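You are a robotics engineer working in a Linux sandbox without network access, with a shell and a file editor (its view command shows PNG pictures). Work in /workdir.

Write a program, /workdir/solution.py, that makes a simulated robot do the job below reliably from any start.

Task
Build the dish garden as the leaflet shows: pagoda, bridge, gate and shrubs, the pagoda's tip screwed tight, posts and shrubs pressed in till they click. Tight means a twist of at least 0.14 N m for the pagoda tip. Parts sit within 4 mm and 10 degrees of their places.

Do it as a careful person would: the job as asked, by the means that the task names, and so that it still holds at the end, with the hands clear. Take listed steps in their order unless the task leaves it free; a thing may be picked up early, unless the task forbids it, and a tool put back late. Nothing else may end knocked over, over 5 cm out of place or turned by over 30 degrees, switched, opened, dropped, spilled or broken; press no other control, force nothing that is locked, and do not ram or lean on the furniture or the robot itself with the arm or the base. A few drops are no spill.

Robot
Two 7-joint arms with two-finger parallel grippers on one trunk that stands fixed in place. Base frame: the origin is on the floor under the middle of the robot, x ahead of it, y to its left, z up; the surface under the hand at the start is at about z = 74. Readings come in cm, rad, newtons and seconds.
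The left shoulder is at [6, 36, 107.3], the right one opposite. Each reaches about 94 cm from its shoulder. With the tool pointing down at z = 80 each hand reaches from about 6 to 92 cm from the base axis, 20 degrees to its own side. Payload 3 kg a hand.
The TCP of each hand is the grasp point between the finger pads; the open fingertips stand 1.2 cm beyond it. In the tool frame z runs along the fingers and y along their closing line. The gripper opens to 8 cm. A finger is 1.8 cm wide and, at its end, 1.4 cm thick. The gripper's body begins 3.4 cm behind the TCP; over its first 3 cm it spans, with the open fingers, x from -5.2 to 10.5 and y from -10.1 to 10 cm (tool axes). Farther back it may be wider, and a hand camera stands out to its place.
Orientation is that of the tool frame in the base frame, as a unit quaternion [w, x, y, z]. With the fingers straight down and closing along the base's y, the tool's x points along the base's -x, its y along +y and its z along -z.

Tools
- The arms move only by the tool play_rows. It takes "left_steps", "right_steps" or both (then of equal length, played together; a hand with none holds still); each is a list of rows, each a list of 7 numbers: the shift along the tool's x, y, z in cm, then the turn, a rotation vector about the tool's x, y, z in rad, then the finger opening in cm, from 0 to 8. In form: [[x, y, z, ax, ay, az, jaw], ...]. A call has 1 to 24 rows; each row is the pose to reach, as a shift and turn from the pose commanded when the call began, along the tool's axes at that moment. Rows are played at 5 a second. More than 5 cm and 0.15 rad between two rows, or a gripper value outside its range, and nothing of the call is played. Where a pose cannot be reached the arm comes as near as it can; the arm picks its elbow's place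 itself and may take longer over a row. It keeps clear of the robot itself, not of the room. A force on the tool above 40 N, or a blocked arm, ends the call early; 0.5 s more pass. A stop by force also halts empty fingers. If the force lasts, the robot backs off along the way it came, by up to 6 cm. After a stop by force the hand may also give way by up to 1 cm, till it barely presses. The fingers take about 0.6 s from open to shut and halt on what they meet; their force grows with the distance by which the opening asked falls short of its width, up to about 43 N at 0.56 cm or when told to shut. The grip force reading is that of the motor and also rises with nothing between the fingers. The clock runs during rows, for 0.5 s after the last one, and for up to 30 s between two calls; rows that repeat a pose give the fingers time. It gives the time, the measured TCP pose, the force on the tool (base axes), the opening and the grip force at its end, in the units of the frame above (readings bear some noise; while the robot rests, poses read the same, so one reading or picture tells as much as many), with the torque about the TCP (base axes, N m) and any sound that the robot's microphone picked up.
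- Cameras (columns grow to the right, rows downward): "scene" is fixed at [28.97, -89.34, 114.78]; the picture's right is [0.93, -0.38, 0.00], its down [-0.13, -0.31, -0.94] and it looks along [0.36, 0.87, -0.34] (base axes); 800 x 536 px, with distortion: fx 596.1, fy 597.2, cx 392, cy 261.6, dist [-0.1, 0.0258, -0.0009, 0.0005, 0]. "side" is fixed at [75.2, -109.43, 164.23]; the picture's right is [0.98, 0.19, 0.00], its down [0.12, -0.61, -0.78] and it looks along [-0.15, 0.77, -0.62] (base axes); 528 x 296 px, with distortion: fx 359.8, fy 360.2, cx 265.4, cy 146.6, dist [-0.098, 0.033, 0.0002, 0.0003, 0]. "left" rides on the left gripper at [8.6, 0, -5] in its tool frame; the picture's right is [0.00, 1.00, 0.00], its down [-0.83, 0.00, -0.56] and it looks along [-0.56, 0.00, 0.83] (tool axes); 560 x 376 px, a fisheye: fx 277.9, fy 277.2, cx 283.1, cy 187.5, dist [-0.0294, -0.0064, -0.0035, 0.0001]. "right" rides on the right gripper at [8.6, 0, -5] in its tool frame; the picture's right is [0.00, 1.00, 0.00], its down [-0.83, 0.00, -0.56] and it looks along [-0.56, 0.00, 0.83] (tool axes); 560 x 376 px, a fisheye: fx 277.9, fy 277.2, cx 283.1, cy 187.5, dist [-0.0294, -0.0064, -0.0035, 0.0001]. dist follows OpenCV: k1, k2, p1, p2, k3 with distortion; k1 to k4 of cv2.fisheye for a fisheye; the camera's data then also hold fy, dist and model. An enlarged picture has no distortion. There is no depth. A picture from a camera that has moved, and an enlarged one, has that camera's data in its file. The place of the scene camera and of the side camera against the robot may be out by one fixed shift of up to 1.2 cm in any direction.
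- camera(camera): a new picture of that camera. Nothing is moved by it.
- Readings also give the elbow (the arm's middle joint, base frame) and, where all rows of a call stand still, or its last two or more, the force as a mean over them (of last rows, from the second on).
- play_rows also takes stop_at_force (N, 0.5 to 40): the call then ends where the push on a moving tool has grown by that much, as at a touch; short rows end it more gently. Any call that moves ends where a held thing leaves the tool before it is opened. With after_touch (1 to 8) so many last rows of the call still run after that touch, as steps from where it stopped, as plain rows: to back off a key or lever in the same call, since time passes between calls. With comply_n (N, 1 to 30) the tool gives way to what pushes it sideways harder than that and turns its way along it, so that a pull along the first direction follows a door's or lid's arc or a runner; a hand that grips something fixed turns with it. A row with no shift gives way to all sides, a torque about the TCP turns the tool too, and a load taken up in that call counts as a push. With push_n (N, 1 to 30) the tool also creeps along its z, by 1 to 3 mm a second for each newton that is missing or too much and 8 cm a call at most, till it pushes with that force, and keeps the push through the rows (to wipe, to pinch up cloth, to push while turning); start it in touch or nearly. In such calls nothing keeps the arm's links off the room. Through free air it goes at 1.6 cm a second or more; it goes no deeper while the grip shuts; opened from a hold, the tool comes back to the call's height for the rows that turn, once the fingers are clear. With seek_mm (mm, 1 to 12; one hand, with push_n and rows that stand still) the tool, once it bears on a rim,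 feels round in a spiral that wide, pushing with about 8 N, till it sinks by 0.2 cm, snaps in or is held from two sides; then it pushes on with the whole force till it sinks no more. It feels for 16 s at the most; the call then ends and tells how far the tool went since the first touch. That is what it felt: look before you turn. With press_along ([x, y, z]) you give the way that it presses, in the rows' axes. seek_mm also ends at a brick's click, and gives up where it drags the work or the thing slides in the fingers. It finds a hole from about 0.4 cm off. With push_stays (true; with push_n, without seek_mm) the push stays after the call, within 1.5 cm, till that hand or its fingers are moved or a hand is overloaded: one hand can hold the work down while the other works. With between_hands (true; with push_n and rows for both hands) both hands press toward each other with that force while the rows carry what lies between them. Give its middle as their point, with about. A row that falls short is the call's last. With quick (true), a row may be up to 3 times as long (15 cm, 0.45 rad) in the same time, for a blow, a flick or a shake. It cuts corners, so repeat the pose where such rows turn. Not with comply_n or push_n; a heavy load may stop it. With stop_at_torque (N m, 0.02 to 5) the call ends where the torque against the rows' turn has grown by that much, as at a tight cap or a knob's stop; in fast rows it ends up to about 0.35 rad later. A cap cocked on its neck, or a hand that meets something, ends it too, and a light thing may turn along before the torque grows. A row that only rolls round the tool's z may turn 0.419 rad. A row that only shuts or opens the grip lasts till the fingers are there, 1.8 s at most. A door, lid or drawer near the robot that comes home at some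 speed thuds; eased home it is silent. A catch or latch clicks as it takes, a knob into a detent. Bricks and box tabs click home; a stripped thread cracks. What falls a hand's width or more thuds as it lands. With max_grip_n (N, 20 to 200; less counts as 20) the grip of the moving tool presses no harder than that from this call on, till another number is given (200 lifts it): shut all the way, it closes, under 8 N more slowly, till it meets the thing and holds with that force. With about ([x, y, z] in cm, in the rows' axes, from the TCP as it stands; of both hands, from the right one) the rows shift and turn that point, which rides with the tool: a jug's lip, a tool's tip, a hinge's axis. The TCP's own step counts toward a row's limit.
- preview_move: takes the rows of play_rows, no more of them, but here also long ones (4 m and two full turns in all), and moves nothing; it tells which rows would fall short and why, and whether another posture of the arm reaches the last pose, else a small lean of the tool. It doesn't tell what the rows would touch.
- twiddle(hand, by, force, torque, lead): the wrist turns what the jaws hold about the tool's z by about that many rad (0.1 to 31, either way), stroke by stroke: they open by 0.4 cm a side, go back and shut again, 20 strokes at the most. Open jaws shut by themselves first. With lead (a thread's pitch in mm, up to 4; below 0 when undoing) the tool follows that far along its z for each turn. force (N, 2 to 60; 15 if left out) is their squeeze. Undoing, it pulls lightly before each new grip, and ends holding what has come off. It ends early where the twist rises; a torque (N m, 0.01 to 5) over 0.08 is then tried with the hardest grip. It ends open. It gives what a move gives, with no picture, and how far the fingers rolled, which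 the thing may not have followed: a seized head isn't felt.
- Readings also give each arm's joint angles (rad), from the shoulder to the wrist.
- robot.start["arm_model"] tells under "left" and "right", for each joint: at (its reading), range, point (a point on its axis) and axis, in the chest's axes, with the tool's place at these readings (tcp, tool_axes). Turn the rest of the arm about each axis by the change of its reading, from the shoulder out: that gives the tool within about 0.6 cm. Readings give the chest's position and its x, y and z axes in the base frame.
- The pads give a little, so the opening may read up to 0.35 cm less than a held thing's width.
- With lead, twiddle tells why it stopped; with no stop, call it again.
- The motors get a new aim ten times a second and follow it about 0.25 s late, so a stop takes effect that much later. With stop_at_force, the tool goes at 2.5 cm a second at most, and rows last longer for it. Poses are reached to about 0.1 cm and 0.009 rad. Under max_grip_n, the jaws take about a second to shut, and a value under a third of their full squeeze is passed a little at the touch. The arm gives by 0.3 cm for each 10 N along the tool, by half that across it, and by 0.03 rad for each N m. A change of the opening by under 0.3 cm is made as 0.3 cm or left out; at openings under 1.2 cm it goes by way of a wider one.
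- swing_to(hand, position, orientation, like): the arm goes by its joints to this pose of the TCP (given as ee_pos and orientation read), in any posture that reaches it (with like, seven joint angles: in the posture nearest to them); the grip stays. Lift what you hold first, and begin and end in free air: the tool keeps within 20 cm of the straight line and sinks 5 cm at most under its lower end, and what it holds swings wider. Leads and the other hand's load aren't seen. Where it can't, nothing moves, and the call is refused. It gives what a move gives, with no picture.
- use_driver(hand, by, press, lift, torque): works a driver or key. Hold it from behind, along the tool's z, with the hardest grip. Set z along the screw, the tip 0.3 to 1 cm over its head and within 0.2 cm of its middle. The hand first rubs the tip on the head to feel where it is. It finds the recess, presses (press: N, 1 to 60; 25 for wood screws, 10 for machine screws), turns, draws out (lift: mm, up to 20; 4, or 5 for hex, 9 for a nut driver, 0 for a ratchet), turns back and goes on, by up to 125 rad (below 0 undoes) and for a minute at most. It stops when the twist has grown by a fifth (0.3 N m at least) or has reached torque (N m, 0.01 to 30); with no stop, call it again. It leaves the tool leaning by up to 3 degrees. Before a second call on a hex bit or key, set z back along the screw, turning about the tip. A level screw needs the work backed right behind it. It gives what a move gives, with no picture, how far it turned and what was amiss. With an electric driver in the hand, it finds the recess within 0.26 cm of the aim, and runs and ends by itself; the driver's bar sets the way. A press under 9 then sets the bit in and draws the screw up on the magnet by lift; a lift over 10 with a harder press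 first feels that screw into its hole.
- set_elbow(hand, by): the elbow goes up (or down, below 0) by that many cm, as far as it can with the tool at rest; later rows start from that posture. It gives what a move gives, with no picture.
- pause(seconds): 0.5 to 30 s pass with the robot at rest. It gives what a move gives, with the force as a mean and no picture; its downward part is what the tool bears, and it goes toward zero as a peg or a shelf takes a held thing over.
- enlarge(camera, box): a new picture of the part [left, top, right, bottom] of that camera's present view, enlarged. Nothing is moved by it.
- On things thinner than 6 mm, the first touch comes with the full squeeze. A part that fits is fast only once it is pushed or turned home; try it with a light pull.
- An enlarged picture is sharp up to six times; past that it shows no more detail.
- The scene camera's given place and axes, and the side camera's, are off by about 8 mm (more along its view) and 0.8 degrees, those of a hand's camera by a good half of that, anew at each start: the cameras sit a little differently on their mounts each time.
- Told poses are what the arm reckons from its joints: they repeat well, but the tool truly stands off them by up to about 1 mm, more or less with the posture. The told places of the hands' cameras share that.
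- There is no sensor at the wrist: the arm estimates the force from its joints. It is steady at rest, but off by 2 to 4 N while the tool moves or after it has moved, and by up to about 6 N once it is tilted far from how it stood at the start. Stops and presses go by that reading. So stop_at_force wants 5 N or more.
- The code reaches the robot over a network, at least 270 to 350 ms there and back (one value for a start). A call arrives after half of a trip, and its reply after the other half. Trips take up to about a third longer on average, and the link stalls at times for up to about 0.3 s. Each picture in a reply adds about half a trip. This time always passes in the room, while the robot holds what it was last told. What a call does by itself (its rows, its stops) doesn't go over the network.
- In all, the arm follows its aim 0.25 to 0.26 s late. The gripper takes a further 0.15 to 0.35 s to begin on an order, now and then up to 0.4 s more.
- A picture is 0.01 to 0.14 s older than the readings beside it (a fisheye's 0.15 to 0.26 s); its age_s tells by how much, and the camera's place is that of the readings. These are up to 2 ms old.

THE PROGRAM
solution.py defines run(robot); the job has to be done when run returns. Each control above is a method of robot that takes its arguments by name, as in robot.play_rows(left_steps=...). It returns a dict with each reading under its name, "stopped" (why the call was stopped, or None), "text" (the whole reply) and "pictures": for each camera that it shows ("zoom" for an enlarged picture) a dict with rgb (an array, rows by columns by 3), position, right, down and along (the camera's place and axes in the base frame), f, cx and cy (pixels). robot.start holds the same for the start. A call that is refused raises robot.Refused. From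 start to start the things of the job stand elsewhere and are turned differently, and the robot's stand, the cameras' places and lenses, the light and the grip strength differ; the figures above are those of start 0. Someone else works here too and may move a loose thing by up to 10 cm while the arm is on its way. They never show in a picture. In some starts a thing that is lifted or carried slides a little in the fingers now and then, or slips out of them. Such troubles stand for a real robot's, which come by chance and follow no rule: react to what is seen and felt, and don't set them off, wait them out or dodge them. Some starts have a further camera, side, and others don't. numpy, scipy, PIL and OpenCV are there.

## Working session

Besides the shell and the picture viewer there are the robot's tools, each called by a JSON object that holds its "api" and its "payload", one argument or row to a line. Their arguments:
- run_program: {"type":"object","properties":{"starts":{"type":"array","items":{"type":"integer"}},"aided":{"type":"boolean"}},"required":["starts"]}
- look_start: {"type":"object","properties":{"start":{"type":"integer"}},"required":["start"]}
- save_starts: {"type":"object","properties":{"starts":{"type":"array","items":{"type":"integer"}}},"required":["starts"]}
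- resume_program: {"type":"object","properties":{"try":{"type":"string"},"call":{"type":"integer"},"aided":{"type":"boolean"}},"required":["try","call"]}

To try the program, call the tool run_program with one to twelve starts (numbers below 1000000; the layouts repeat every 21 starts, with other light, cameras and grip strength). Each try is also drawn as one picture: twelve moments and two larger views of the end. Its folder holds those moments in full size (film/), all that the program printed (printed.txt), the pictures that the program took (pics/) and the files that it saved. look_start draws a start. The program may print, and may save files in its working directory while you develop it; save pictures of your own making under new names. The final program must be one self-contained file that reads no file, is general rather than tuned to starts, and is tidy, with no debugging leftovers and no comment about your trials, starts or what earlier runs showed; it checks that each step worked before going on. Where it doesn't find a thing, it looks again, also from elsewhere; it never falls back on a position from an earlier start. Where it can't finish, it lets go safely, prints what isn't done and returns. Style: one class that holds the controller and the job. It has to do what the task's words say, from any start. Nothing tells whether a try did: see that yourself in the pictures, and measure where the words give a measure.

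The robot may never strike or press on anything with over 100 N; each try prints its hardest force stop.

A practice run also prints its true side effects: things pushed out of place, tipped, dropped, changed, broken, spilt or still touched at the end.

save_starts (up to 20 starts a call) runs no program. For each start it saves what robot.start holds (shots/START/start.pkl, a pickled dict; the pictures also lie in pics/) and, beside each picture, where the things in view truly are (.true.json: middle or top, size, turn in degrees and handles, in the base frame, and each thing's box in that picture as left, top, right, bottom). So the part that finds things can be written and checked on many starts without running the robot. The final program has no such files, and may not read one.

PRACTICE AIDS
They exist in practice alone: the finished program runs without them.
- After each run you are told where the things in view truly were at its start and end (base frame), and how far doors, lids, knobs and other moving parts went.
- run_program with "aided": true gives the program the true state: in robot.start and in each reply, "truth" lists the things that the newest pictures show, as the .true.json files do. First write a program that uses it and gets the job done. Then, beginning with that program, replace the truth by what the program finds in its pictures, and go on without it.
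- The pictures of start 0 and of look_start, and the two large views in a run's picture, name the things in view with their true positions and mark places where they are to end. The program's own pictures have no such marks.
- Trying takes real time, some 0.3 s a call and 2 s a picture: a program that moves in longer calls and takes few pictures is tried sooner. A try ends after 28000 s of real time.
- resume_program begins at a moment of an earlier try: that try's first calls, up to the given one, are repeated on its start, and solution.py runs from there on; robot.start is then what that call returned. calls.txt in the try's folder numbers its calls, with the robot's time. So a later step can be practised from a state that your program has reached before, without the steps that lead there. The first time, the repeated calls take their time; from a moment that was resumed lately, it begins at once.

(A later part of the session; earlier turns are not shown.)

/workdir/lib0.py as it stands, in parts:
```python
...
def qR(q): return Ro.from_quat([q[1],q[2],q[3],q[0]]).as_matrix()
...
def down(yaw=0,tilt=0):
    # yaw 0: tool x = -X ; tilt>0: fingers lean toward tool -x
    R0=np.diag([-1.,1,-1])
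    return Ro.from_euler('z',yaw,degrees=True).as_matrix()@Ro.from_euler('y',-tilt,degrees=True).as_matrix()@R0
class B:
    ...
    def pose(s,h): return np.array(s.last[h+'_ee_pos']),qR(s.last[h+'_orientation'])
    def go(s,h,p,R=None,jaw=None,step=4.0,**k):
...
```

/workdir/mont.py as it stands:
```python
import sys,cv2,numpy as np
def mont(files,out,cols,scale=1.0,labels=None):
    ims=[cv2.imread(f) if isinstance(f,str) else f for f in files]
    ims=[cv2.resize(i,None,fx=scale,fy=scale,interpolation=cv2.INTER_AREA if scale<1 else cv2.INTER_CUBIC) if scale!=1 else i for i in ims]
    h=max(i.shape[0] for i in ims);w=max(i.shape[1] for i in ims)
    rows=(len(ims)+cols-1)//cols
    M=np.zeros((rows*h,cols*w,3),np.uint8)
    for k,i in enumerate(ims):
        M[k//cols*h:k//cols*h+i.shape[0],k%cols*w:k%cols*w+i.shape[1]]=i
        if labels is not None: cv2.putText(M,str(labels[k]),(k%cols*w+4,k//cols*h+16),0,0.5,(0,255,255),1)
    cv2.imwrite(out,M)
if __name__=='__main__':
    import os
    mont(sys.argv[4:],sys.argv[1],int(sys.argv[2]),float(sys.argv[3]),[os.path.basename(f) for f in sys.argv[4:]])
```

View /workdir/v/a.png

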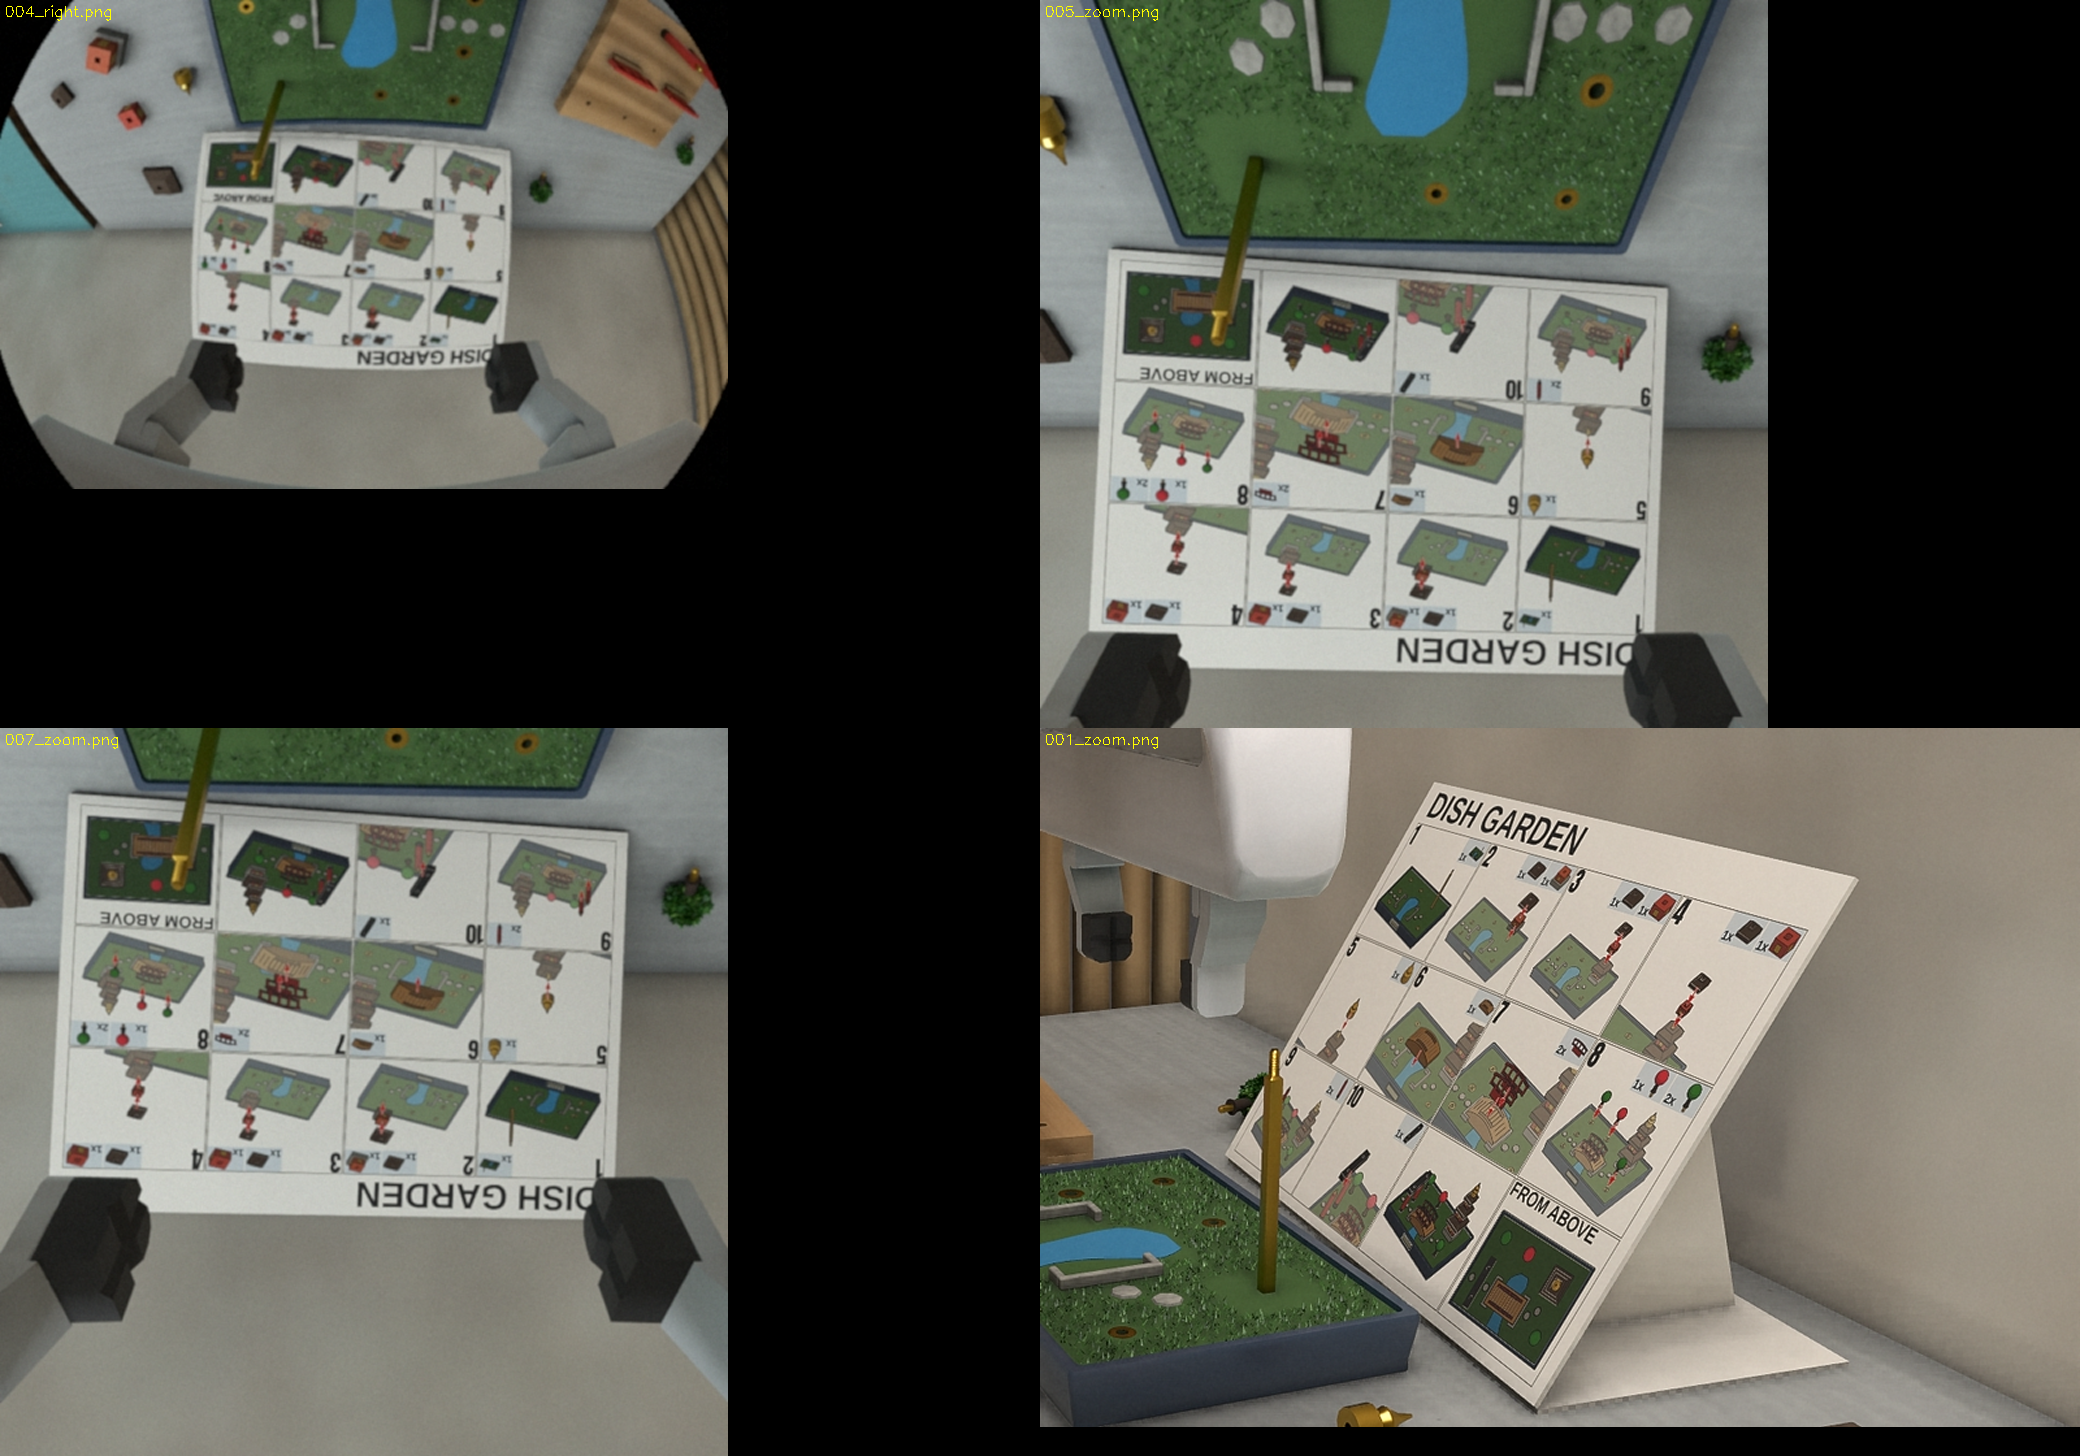

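```bash
cd /workdir; cat >> lib0.py <<'E'
def proj(c,P):
    P=np.atleast_2d(np.asarray(P,float))-np.asarray(c['position'])
    x,y,z=P@np.asarray(c['right']),P@np.asarray(c['down']),P@np.asarray(c['along'])
    m=c.get('model'); fy=c.get('fy',c['f'])
    if m=='fisheye':
        r=np.hypot(x,y)+1e-12; t=np.arctan2(r,z); k=c['dist']
        td=t*(1+k[0]*t**2+k[1]*t**4+k[2]*t**6+k[3]*t**8); u,v=x/r*td,y/r*td
    elif m=='radial':
        a,b=x/z,y/z; r2=a*a+b*b; k1,k2,p1,p2,k3=c['dist']; g=1+k1*r2+k2*r2**2+k3*r2**3
        u=a*g+2*p1*a*b+p2*(r2+2*a*a); v=b*g+p1*(r2+2*b*b)+2*p2*a*b
    else: u,v=x/z,y/z
    return np.c_[c['cx']+c['f']*u,c['cy']+fy*v]
def camof(b,h):
    c=dict(b.r.start['pictures'][h])
    if h in('left','right'):
        p0=np.array(b.r.start[h+'_ee_pos']);R0=qR(b.r.start[h+'_orientation']);p,R=b.pose(h)
        c['position']=p+R@R0.T@(c['position']-p0)
        for k in('right','down','along'): c[k]=R@R0.T@c[k]
    return c
def zoom(b,h,P,rad):
    c=camof(b,h); u,v=proj(c,P)[0]; d=np.linalg.norm(np.asarray(P)-c['position']); w=c['f']*rad/d
    H,W=c['rgb'].shape[:2]
    return b.r.enlarge(camera=h,box=[int(max(0,u-w)),int(max(0,v-w)),int(min(W,u+w)),int(min(H,v+w))])['pictures']['zoom']
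def look(b,h,P,dist,yaw=0,tilt=0):
    R=down(yaw,tilt); al=R@np.array([-0.56,0,0.83]); cp=np.asarray(P)-al*dist
    return b.go(h,cp-R@np.array([8.6,0,-5]),R)
def sv(name,z,rot=False):
    im=z['rgb'][:,:,::-1]
    cv2.imwrite(name+'.png',im[::-1,::-1] if rot else im)
    pickle.dump(z,open(name+'.pkl','wb'))
E
cat lib0.py > solution.py; cat >> solution.py <<'E'
def run(robot):
    b=B(robot)
    T=robot.start['truth']; print(type(T)); 
    T={t['name']:t for t in (T['things'] if isinstance(T,dict) else T)}
    for n,t in T.items():
        if n!='garden dish':
            sv('S_'+n.replace(' ','_'),zoom(b,'scene',t['centre'],max(t['size'])*0.75))
    r=b.go('left',[60,40,105])
    r=b.go('right',[62,-2,108],down(0,25))
    xs=[150,210,271,332,392]; ys=[100,157,210,265]
    for i in range(4):
        for j in range(3):
            sv(f'L_{(2-j)*4+3-i:02d}',robot.enlarge(camera='right',box=[xs[i],ys[j]+i*2,xs[i+1],ys[j+1]+i*2])['pictures']['zoom'],True)
E
```

```text
(no output)
```

{"api": "run_program", "payload": {
  "starts": [0],
  "aided": true
}}

```text
start 0: the program ran to its end; ended at 16 s after 27 calls; force stops 0; side effects: none; picture: runs/004_start0/film.png
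truly, at the start (base frame, cm): garden dish middle [68.6, -2.3, 82.4], turned -91.0 degrees; pagoda plinth middle [64.4, -32.6, 75.7], turned 146.0 degrees; large roof middle [90.1, -35.1, 75.0], turned 176.0 degrees; large storey middle [75.7, -33.7, 74.9], turned -83.0 degrees; medium roof middle [45.0, -28.3, 74.9], turned -12.0 degrees; small storey middle [40.7, -6.8, 74.8], turned -167.0 degrees; small roof middle [69.0, -45.3, 74.8], turned -165.0 degrees; bridge railing middle [67.4, 39.1, 78.0], turned -97.0 degrees; bridge railing middle [66.0, 28.2, 78.0], turned -97.0 degrees; bridge deck middle [47.7, -20.8, 75.2], turned 177.0 degrees; gate lintel middle [49.7, -0.1, 74.7], turned 164.0 degrees; pagoda tip middle [72.2, -23.3, 75.1], turned 1.0 degrees; gate post middle [60.3, 38.5, 79.2], turned 83.0 degrees; gate post middle [59.5, 32.5, 79.2], turned 83.0 degrees; green shrub middle [90.1, 25.0, 75.9], turned 106.0 degrees; red shrub middle [56.6, 41.1, 76.3], turned -148.0 degrees
truly, at the end (base frame, cm): garden dish middle [68.6, -2.3, 82.4], turned -91.0 degrees; pagoda plinth middle [64.4, -32.6, 75.7], turned 146.0 degrees; large roof middle [90.1, -35.1, 75.0], turned 176.0 degrees; large storey middle [75.7, -33.7, 74.9], turned -83.0 degrees; medium roof middle [45.0, -28.3, 74.9], turned -12.0 degrees; small storey middle [40.7, -6.8, 74.8], turned -167.0 degrees; small roof middle [69.0, -45.3, 74.8], turned -165.0 degrees; bridge railing middle [67.4, 39.1, 78.0], turned -97.0 degrees; bridge railing middle [66.0, 28.2, 78.0], turned -97.0 degrees; bridge deck middle [47.7, -20.8, 75.2], turned 177.0 degrees; gate lintel middle [49.7, -0.1, 74.7], turned 164.0 degrees; pagoda tip middle [72.2, -23.3, 75.1], turned 1.0 degrees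; gate post middle [60.3, 38.5, 79.2], turned 83.0 degrees; gate post middle [59.5, 32.5, 79.2], turned 83.0 degrees; green shrub middle [90.1, 25.0, 75.9], turned 106.0 degrees; red shrub middle [56.6, 41.1, 76.3], turned -148.0 degrees
<class 'list'>
left go [ 60.  40. 105.] -> [60.01, 39.97, 105.0] None []
right go [ 62.  -2. 108.] -> [62.07, -2.02, 108.11] None []
```

```bash
cd /workdir; ls runs/004_start0 . ; python3 mont.py v/a.png 4 0.85 runs/004_start0/L_*.png || python3 mont.py v/a.png 4 0.85 L_*.png
```

```text
.:
lib0.py
mont.py
pics
runs
shots
solution.py
start0
tr.py
v

runs/004_start0:
L_00.pkl
L_00.png
L_01.pkl
L_01.png
L_02.pkl
L_02.png
L_03.pkl
L_03.png
L_04.pkl
L_04.png
L_05.pkl
L_05.png
L_06.pkl
L_06.png
L_07.pkl
L_07.png
L_08.pkl
L_08.png
L_09.pkl
L_09.png
L_10.pkl
L_10.png
L_11.pkl
L_11.png
S_bridge_deck.pkl
S_bridge_deck.png
S_bridge_railing.pkl
S_bridge_railing.png
S_gate_lintel.pkl
S_gate_lintel.png
S_gate_post.pkl
S_gate_post.png
S_green_shrub.pkl
S_green_shrub.png
S_large_roof.pkl
S_large_roof.png
S_large_storey.pkl
S_large_storey.png
S_medium_roof.pkl
S_medium_roof.png
S_pagoda_plinth.pkl
S_pagoda_plinth.png
S_pagoda_tip.pkl
S_pagoda_tip.png
S_red_shrub.pkl
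S_red_shrub.png
S_small_roof.pkl
S_small_roof.png
S_small_storey.pkl
S_small_storey.png
calls.txt
film
film.png
pics
printed.txt
solution.py
```

View /workdir/v/a.png

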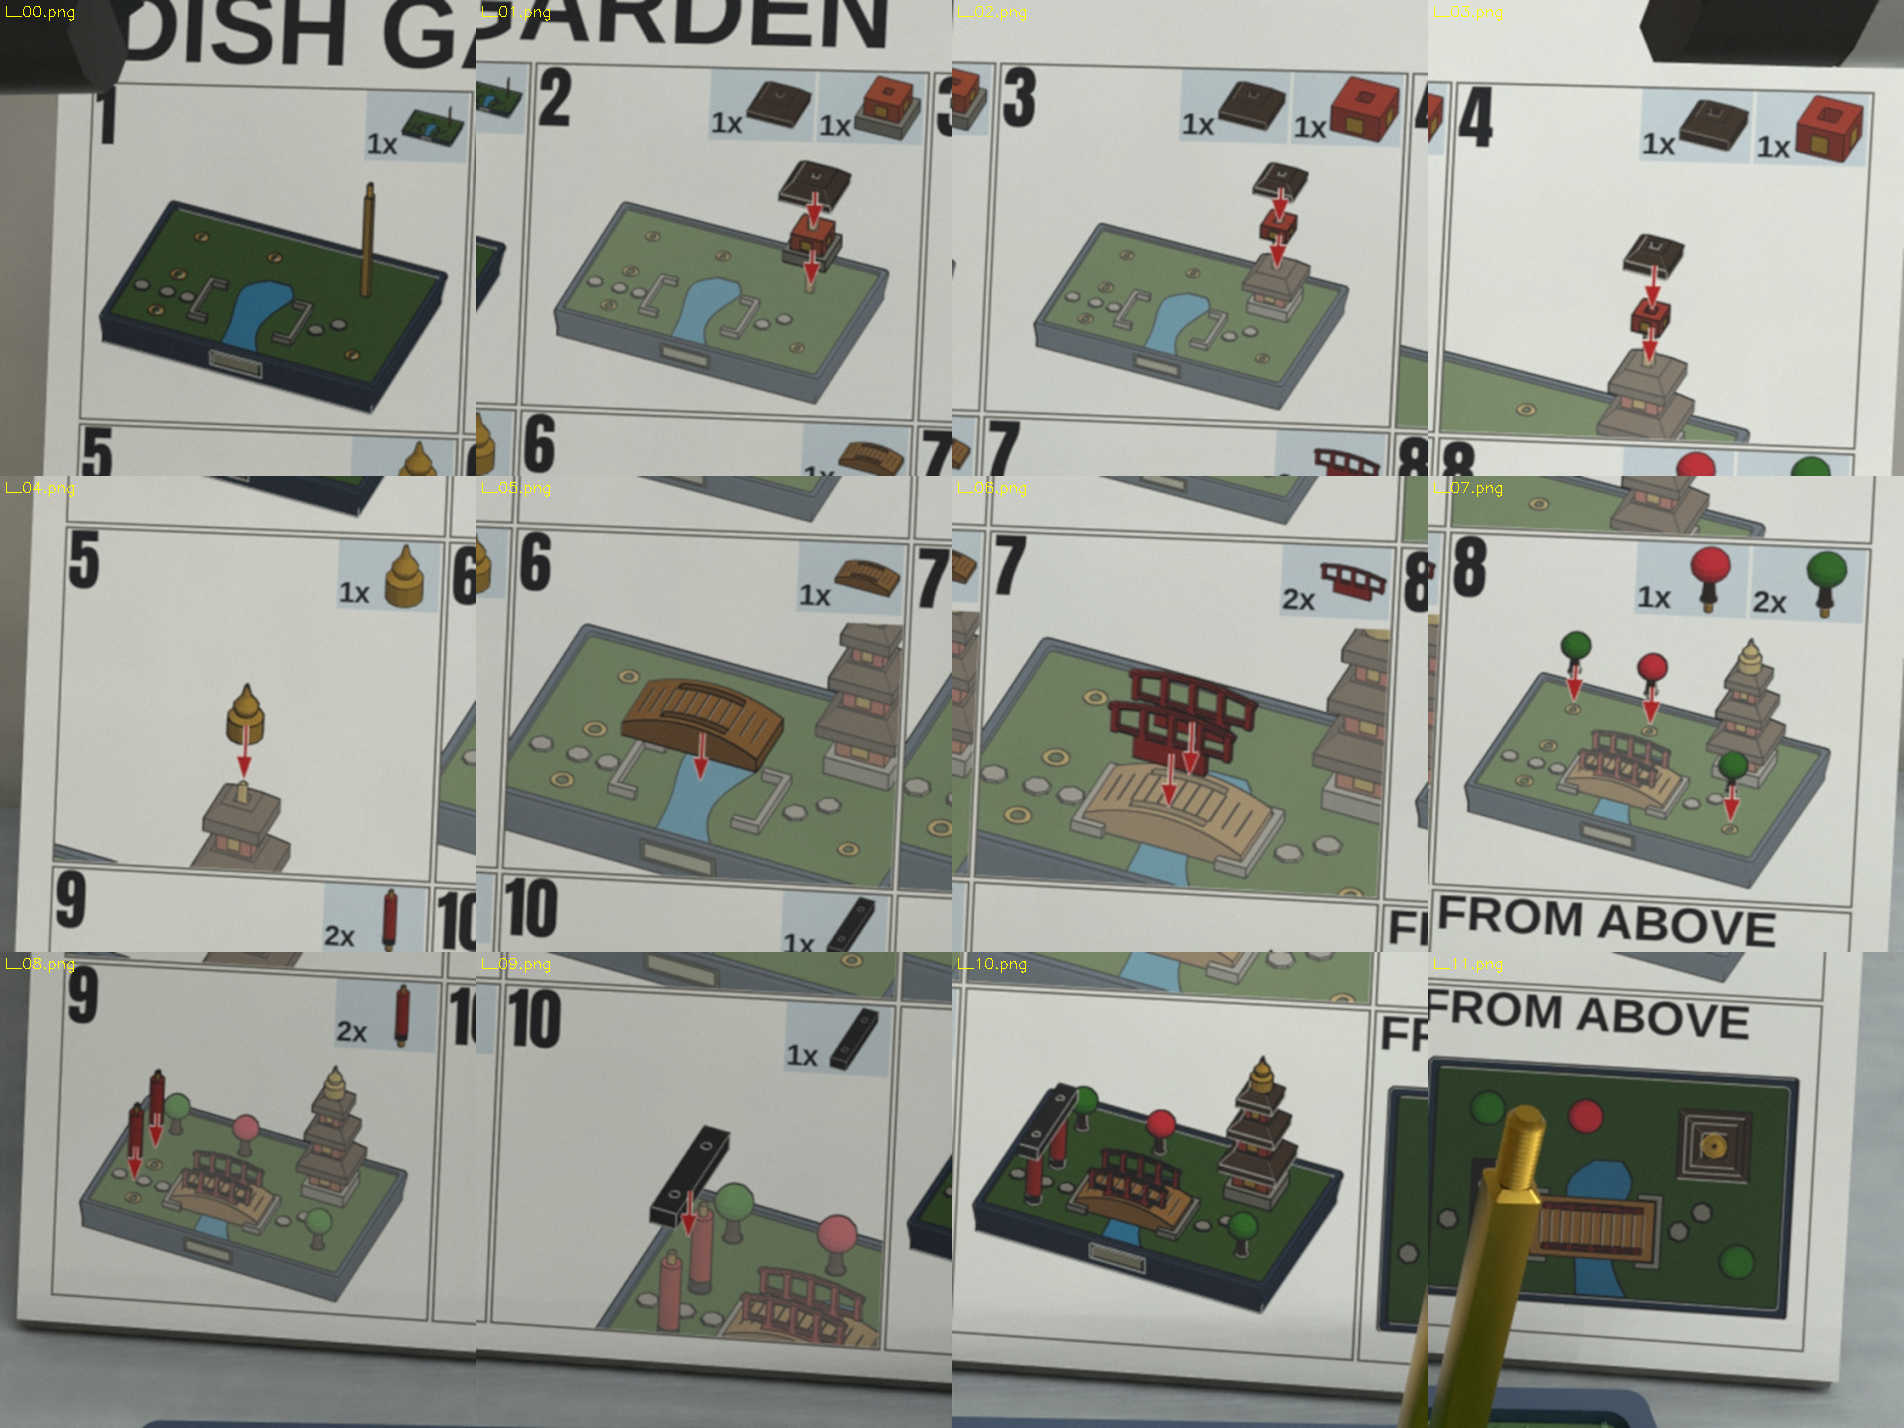

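```bash
cd /workdir; python3 mont.py v/b.png 4 0.6 runs/004_start0/S_*.png
```

```text
(no output)
```

View /workdir/v/b.png

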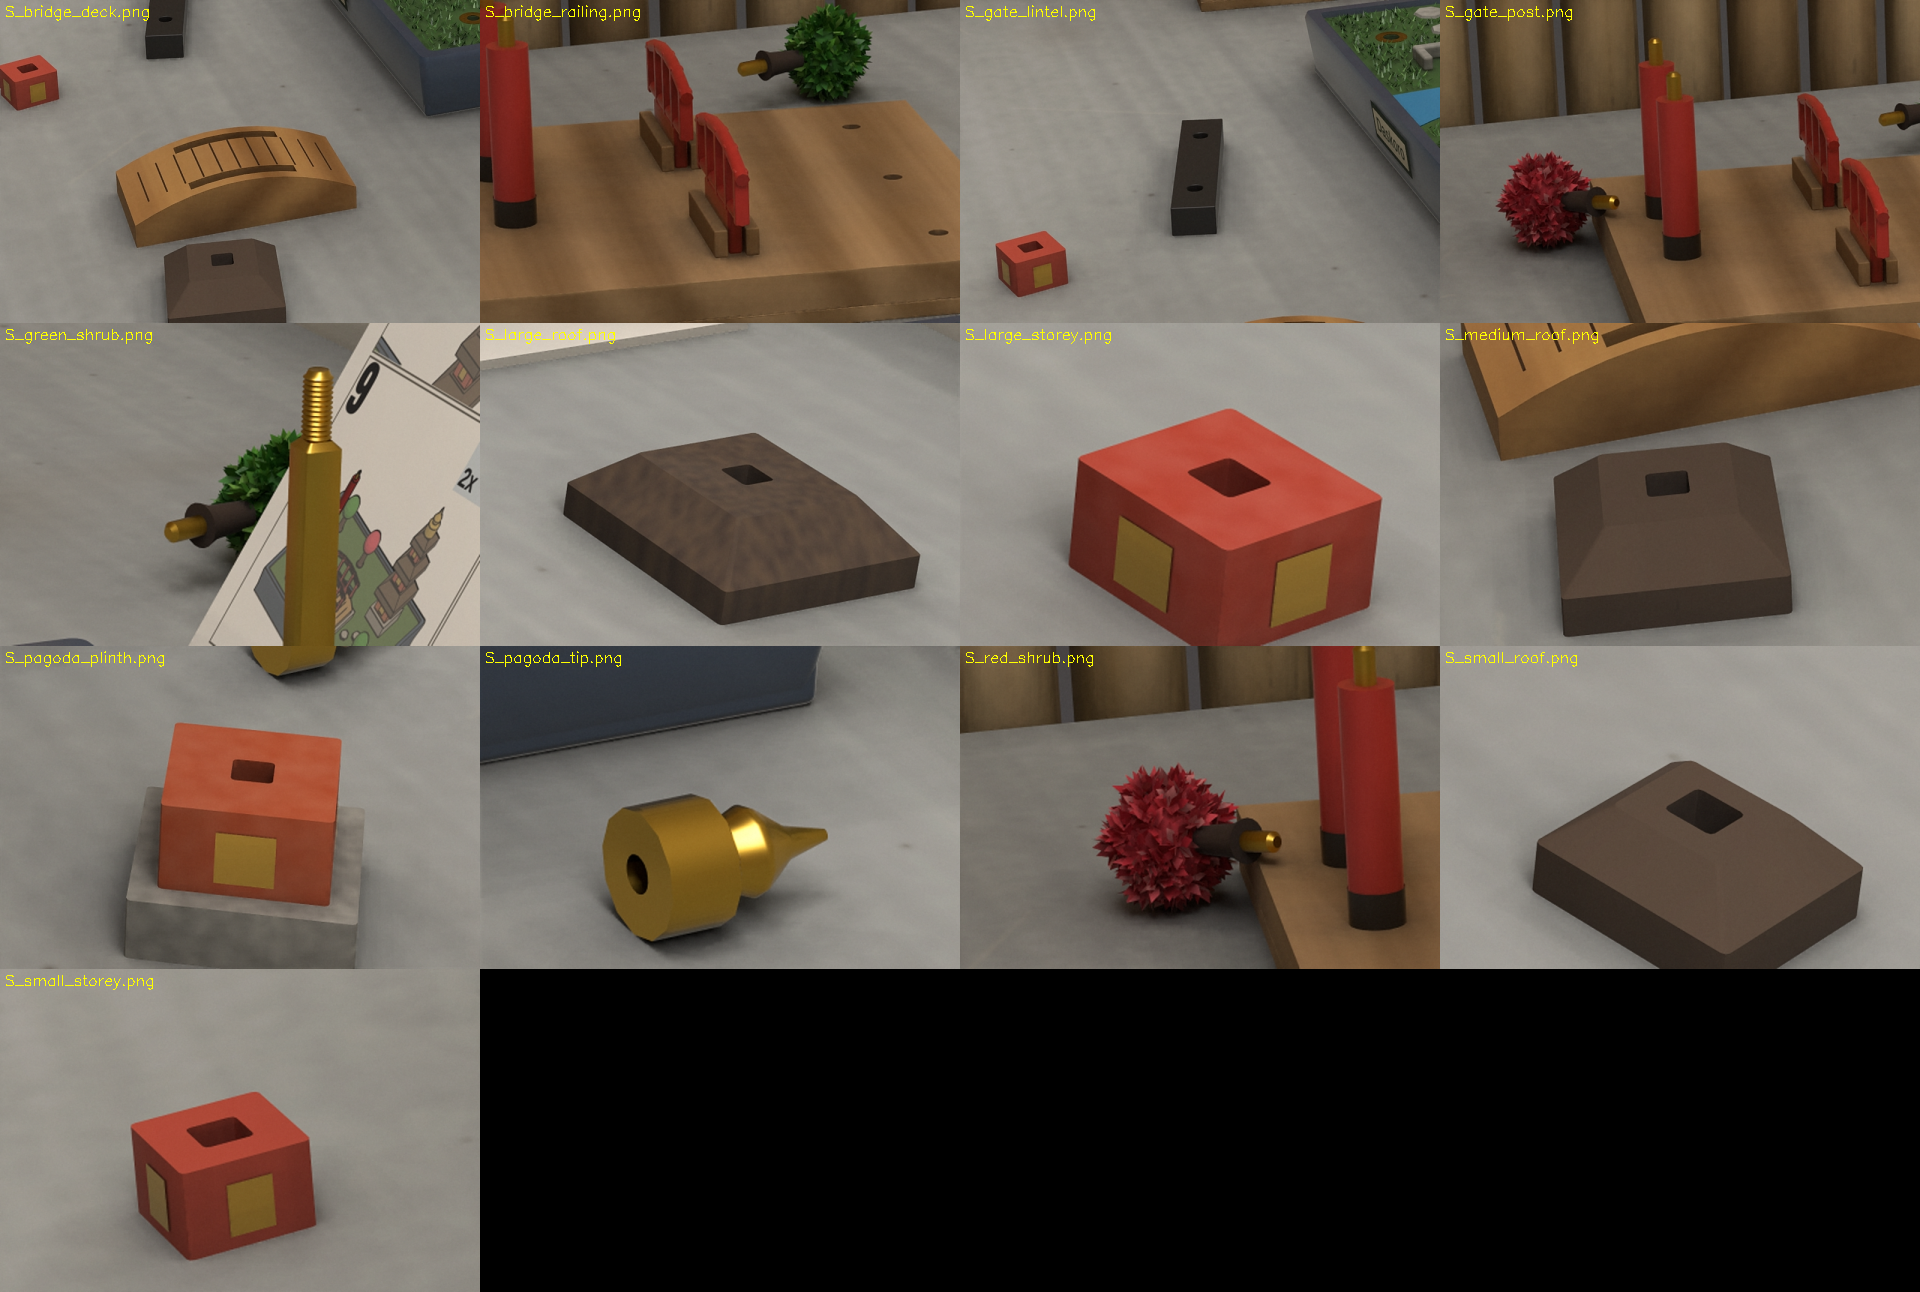

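```bash
cd /workdir; cat lib0.py > solution.py; cat >> solution.py <<'E'
def run(robot):
    b=B(robot)
    def full(name,h):
        z=robot.camera(camera=h)['pictures'][h]; z['pose']=b.pose(h); sv(name,z)
    def zm(name,h,P,rad):
        z=zoom(b,h,P,rad); z['pose']=b.pose(h if h!='scene' else 'right'); sv(name,z)
    b.go('left',[55,45,108])
    P=np.array([50,-38,108.])
    for i,yaw in enumerate([-22,68,23]):
        b.go('right',P,down(yaw)); zm(f'H_{i}','scene',P+[0,0,6],20)
    b.go('right',P,down(-22),jaw=0); zm('H_3','scene',P+[0,0,1],7)
    b.go('right',P,down(68),jaw=3); zm('H_4','scene',P+[0,0,1],7)
    b.go('right',P,down(0),jaw=8)
    D=np.array([68.6,-2.3,77])
    for i,(yaw,tilt,dist) in enumerate([(0,0,36),(0,-25,34),(50,0,36),(50,-25,34),(90,-10,34),(-45,-15,34),(0,20,38),(-80,-15,34)]):
        look(b,'right',D,dist,yaw,tilt); zm(f'D_{i}','right',D,17)
        zm(f'Da_{i}','right',D+[0,8,0],9); zm(f'Db_{i}','right',D+[0,-8,0],9)
    full('F_0','right')
E
```

```text
(no output)
```

{"api": "run_program", "payload": {
  "starts": [0]
}}

```text
start 0: the program ran to its end; ended at 53 s after 45 calls; force stops 0; side effects: none; picture: runs/005_start0/film.png
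truly, at the start (base frame, cm): garden dish middle [68.6, -2.3, 82.4], turned -91.0 degrees; pagoda plinth middle [64.4, -32.6, 75.7], turned 146.0 degrees; large roof middle [90.1, -35.1, 75.0], turned 176.0 degrees; large storey middle [75.7, -33.7, 74.9], turned -83.0 degrees; medium roof middle [45.0, -28.3, 74.9], turned -12.0 degrees; small storey middle [40.7, -6.8, 74.8], turned -167.0 degrees; small roof middle [69.0, -45.3, 74.8], turned -165.0 degrees; bridge railing middle [67.4, 39.1, 78.0], turned -97.0 degrees; bridge railing middle [66.0, 28.2, 78.0], turned -97.0 degrees; bridge deck middle [47.7, -20.8, 75.2], turned 177.0 degrees; gate lintel middle [49.7, -0.1, 74.7], turned 164.0 degrees; pagoda tip middle [72.2, -23.3, 75.1], turned 1.0 degrees; gate post middle [60.3, 38.5, 79.2], turned 83.0 degrees; gate post middle [59.5, 32.5, 79.2], turned 83.0 degrees; green shrub middle [90.1, 25.0, 75.9], turned 106.0 degrees; red shrub middle [56.6, 41.1, 76.3], turned -148.0 degrees
truly, at the end (base frame, cm): garden dish middle [68.6, -2.3, 82.4], turned -91.0 degrees; pagoda plinth middle [64.4, -32.6, 75.7], turned 146.0 degrees; large roof middle [90.1, -35.1, 75.0], turned 176.0 degrees; large storey middle [75.7, -33.7, 74.9], turned -83.0 degrees; medium roof middle [45.0, -28.3, 74.9], turned -12.0 degrees; small storey middle [40.7, -6.8, 74.8], turned -167.0 degrees; small roof middle [69.0, -45.3, 74.8], turned -165.0 degrees; bridge railing middle [67.4, 39.1, 78.0], turned -97.0 degrees; bridge railing middle [66.0, 28.2, 78.0], turned -97.0 degrees; bridge deck middle [47.7, -20.8, 75.2], turned 177.0 degrees; gate lintel middle [49.7, -0.1, 74.7], turned 164.0 degrees; pagoda tip middle [72.2, -23.3, 75.1], turned 1.0 degrees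; gate post middle [60.3, 38.5, 79.2], turned 83.0 degrees; gate post middle [59.5, 32.5, 79.2], turned 83.0 degrees; green shrub middle [90.1, 25.0, 75.9], turned 106.0 degrees; red shrub middle [56.6, 41.1, 76.3], turned -148.0 degrees
left go [ 55.  45. 108.] -> [54.99, 44.95, 107.99] None []
right go [ 50. -38. 108.] -> [49.94, -37.95, 108.07] None []
right go [ 50. -38. 108.] -> [50.03, -38.08, 107.99] None []
right go [ 50. -38. 108.] -> [49.99, -37.96, 107.89] None []
right go [ 50. -38. 108.] -> [49.98, -38.0, 108.08] None []
right go [ 50. -38. 108.] -> [50.02, -38.01, 108.03] None []
right go [ 50. -38. 108.] -> [50.04, -38.0, 108.0] None []
right go [ 57.04  -2.3  101.88] -> [56.85, -2.27, 101.77] None []
right go [ 68.95  -2.3  102.46] -> [68.23, -2.47, 102.36] None []
right go [ 61.17 -11.16 101.88] -> [61.19, -11.12, 101.89] None []
right go [ 68.83  -2.03 102.46] -> [68.15, -2.86, 102.34] None []
right go [ 68.6   -8.55 101.68] -> [68.53, -8.53, 101.72] None []
right go [ 65.72   0.58 102.13] -> [65.82, 0.59, 102.13] None []
right go [47.61 -2.3  97.6 ] -> [47.6, -2.32, 97.59] None []
right go [ 67.89   1.71 102.13] -> [67.88, 1.64, 102.06] None []
```

```bash
cd /workdir; R=runs/005_start0; python3 mont.py v/a.png 3 0.8 $R/H_*.png $R/D_1.png
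```

```text
(no output)
```

View /workdir/v/a.png

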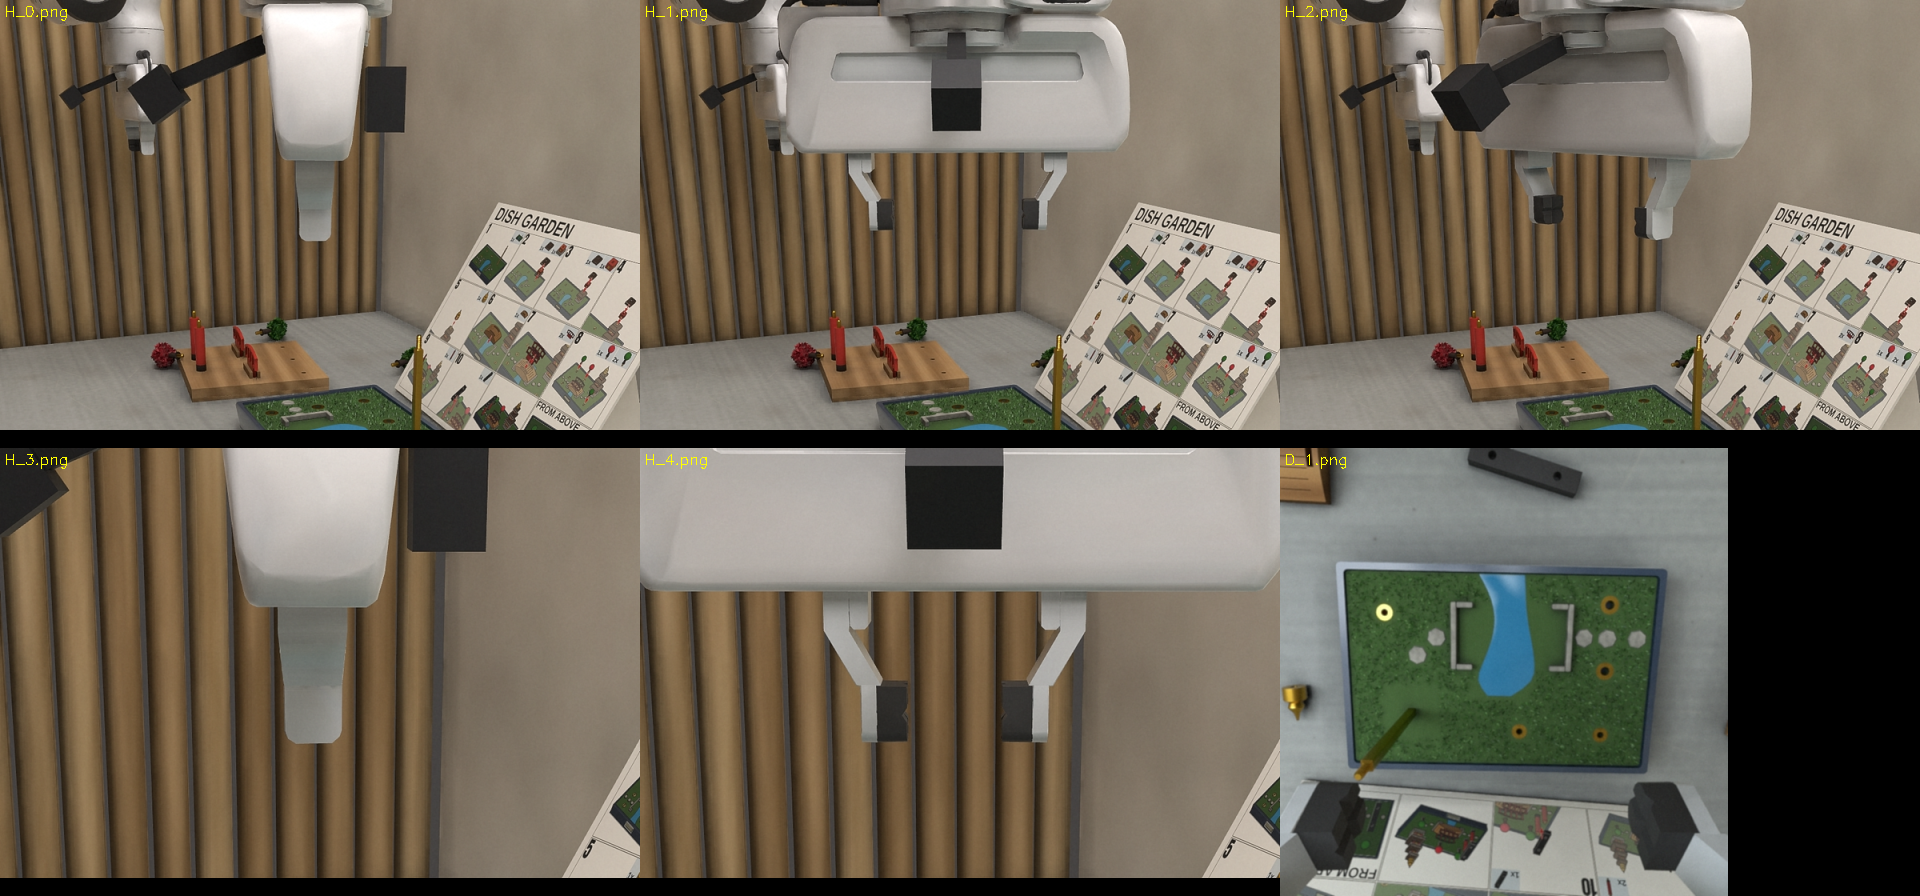

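```bash
cd /workdir; cat > ba.py <<'E'
import pickle,glob,numpy as np,cv2,sys
from scipy.optimize import least_squares
from scipy.sparse import lil_matrix
from lib0 import *
def load(f):
    z=pickle.load(open(f,'rb')); z['R']=np.c_[z['right'],z['down'],z['along']]; return z
def ba(files,vid,sig=(0.05,0.002),minlen=3):
    Z=[load(f) for f in files]
    sift=cv2.SIFT_create(3000,contrastThreshold=0.01)
    F=[]
    for z in Z:
        g=cv2.cvtColor(z['rgb'],cv2.COLOR_RGB2GRAY); k,d=sift.detectAndCompute(g,None); F.append((np.array([p.pt for p in k])-0.25,d))
    def rays(z,uv): r=np.c_[(uv[:,0]-z['cx'])/z['f'],(uv[:,1]-z['cy'])/z['f'],np.ones(len(uv))]@z['R'].T; return r/np.linalg.norm(r,axis=1)[:,None]
    par={}
    def find(a):
        while par.setdefault(a,a)!=a: a=par[a]
        return a
    bf=cv2.BFMatcher()
    for i in range(len(Z)):
        for j in range(i):
            m=[a for a,b in bf.knnMatch(F[i][1],F[j][1],k=2) if a.distance<0.7*b.distance]
            if not m: continue
            qi=np.array([a.queryIdx for a in m]);qj=np.array([a.trainIdx for a in m])
            ri,rj=rays(Z[i],F[i][0][qi]),rays(Z[j],F[j][0][qj])
            Pi=Z[i]['position']+ri*((76.5-Z[i]['position'][2])/ri[:,2])[:,None];Pj=Z[j]['position']+rj*((76.5-Z[j]['position'][2])/rj[:,2])[:,None]
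            ok=np.linalg.norm(Pi-Pj,axis=1)<2.5
            for a,b in zip(qi[ok],qj[ok]): par[find((i,a))]=find((j,b))
    tr={}
    for k in list(par): tr.setdefault(find(k),[]).append(k)
    tr=[t for t in tr.values() if len(set(vid[i] for i,_ in t))>=minlen and len(set(i for i,_ in t))==len(t)]
    obs=np.array([(n,i,*F[i][0][k]) for n,t in enumerate(tr) for i,k in t]); pn=obs[:,0].astype(int);ci=obs[:,1].astype(int);uv=obs[:,2:]
    print(len(tr),'tracks',len(obs))
    P0=np.zeros((len(tr),3))
    for n,t in enumerate(tr):
        i,k=t[0]; r=rays(Z[i],F[i][0][k:k+1])[0]; P0[n]=Z[i]['position']+r*(76.5-Z[i]['position'][2])/r[2]
    nv=max(vid)+1; vid=np.array(vid)
    C=np.array([z['position'] for z in Z]);R=np.array([z['R'] for z in Z]);f=np.array([z['f'] for z in Z]);cc=np.array([[z['cx'],z['cy']] for z in Z])
    def cams(x):
        e=x[:6];v=x[9:9+6*nv].reshape(nv,6)[vid]
        return C+R@e[:3]+v[:,:3],Ro.from_rotvec(v[:,3:]).as_matrix()@R@Ro.from_rotvec(e[3:]).as_matrix()
    def res(x):
        C2,R2=cams(x);P=x[9+6*nv:].reshape(-1,3)
        q=np.einsum('nji,nj->ni',R2[ci],P[pn]-C2[ci])
        r=(q[:,:2]/q[:,2:]*f[ci,None]*(1+x[8])+cc[ci]+x[6:8]-uv)/0.4
        return np.r_[r.ravel(),(x[9:9+6*nv].reshape(nv,6)/np.repeat(sig,3)).ravel(),x[6:8]/1.0,x[8]/0.01]
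    x=np.r_[np.zeros(9+6*nv),P0.ravel()]
    S=lil_matrix((len(res(x)),len(x)))
    for o in range(len(obs)):
        S[2*o:2*o+2,:9]=1;S[2*o:2*o+2,9+6*vid[ci[o]]:15+6*vid[ci[o]]]=1;S[2*o:2*o+2,9+6*nv+3*pn[o]:12+6*nv+3*pn[o]]=1
    for k in range(6*nv): S[2*len(obs)+k,9+k]=1
    for k in range(3): S[2*len(obs)+6*nv+k,6+k]=1
    from scipy.optimize._numdiff import approx_derivative,group_columns
    import scipy.sparse as sp, scipy.sparse.linalg as spl
    S=S.tocsr();G=group_columns(S)
    for it in range(25):
        r=res(x);J=approx_derivative(res,x,sparsity=(S,G),method='2-point',abs_step=1e-6)
        e=np.linalg.norm(r[:2*len(obs)].reshape(-1,2),axis=1);c=max(1.5,30*0.6**it)
        w=np.r_[np.repeat(1/(1+(e/c)**2),2),np.ones(len(r)-2*len(obs))]
        H=J.T@sp.diags(w)@J; x=x-spl.spsolve((H+1e-6*sp.eye(len(x))).tocsc(),J.T@(w*r))
    print('med px',np.median(e)*0.4,'handeye',x[:3].round(3),np.degrees(x[3:6]).round(3),'dc,df',x[6:9].round(4))
    v=x[9:9+6*nv].reshape(nv,6);print(np.c_[v[:,:3],np.degrees(v[:,3:])].round(3))
    C2,R2=cams(x)
    for z,c,r in zip(Z,C2,R2): z['position']=c;z['R']=r;z['right'],z['down'],z['along']=r.T
    return Z,x[9+6*nv:].reshape(-1,3)
if __name__=='__main__':
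    fs=sorted(glob.glob('runs/005_start0/D*.pkl'));vid=[int(f[-5]) for f in fs]
    Z,P=ba(fs,vid)
    print(np.histogram(P[:,2],bins=np.arange(73.5,78,0.1)))
    pickle.dump(dict(zip(fs,Z)),open('dishviews.pkl','wb'))
    z=load(fs[0]);print(z['f'],z['cx'],z['cy'],z['position'],z['pose'],z['R'])
E
time python3 ba.py
```

```text
1111 tracks 4951
med px 0.30577256279470894 handeye [ 0.144  0.142 -2.292] [ 0.034  0.082 -0.18 ] dc,df [ 0.2756 -0.1064 -0.0008]
[[-0.052  0.069 -0.007 -0.084 -0.11  -0.024]
 [ 0.127 -0.029 -0.011  0.062  0.221 -0.022]
 [-0.033 -0.041  0.011  0.043 -0.112  0.018]
 [-0.06  -0.061 -0.019  0.021 -0.08   0.006]
 [ 0.011  0.057  0.003 -0.093 -0.029  0.003]
 [-0.063 -0.001 -0.054  0.041 -0.111 -0.005]
 [ 0.02  -0.039  0.098  0.029  0.011  0.06 ]
 [ 0.05   0.044 -0.02   0.026 -0.002 -0.016]]
(array([  0,   0,   3,   0,   0,   2,   3,   0,   0,   2,   1,   2,   0,
         1,   1,   1,   2,   2,  14,   5,   4,   6,   5,   7,   9,   5,
         3,   3,   8,   2,   6,   3,   6,  11,   7,  10,   4,  13,  45,
       310, 310,  56,  16,  17]), array([73.5, 73.6, 73.7, 73.8, 73.9, 74. , 74.1, 74.2, 74.3, 74.4, 74.5,
       74.6, 74.7, 74.8, 74.9, 75. , 75.1, 75.2, 75.3, 75.4, 75.5, 75.6,
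       75.7, 75.8, 75.9, 76. , 76.1, 76.2, 76.3, 76.4, 76.5, 76.6, 76.7,
       76.8, 76.9, 77. , 77.1, 77.2, 77.3, 77.4, 77.5, 77.6, 77.7, 77.8,
       77.9]))
493.7 278.7 277.1 [ 48.22  -2.3  106.79] (array([ 56.85,  -2.27, 101.77]), array([[-0.999974  , -0.00601187, -0.00398191],
       [-0.00598787,  0.999964  , -0.00601187],
       [ 0.00401791, -0.00598787, -0.999974  ]])) [[-4.500e-03  8.290e-01  5.593e-01]
 [ 1.000e+00  5.800e-03 -7.000e-04]
 [-3.800e-03  5.593e-01 -8.290e-01]]
real	0m21.334s
user	0m37.703s
sys	0m0.520s
```

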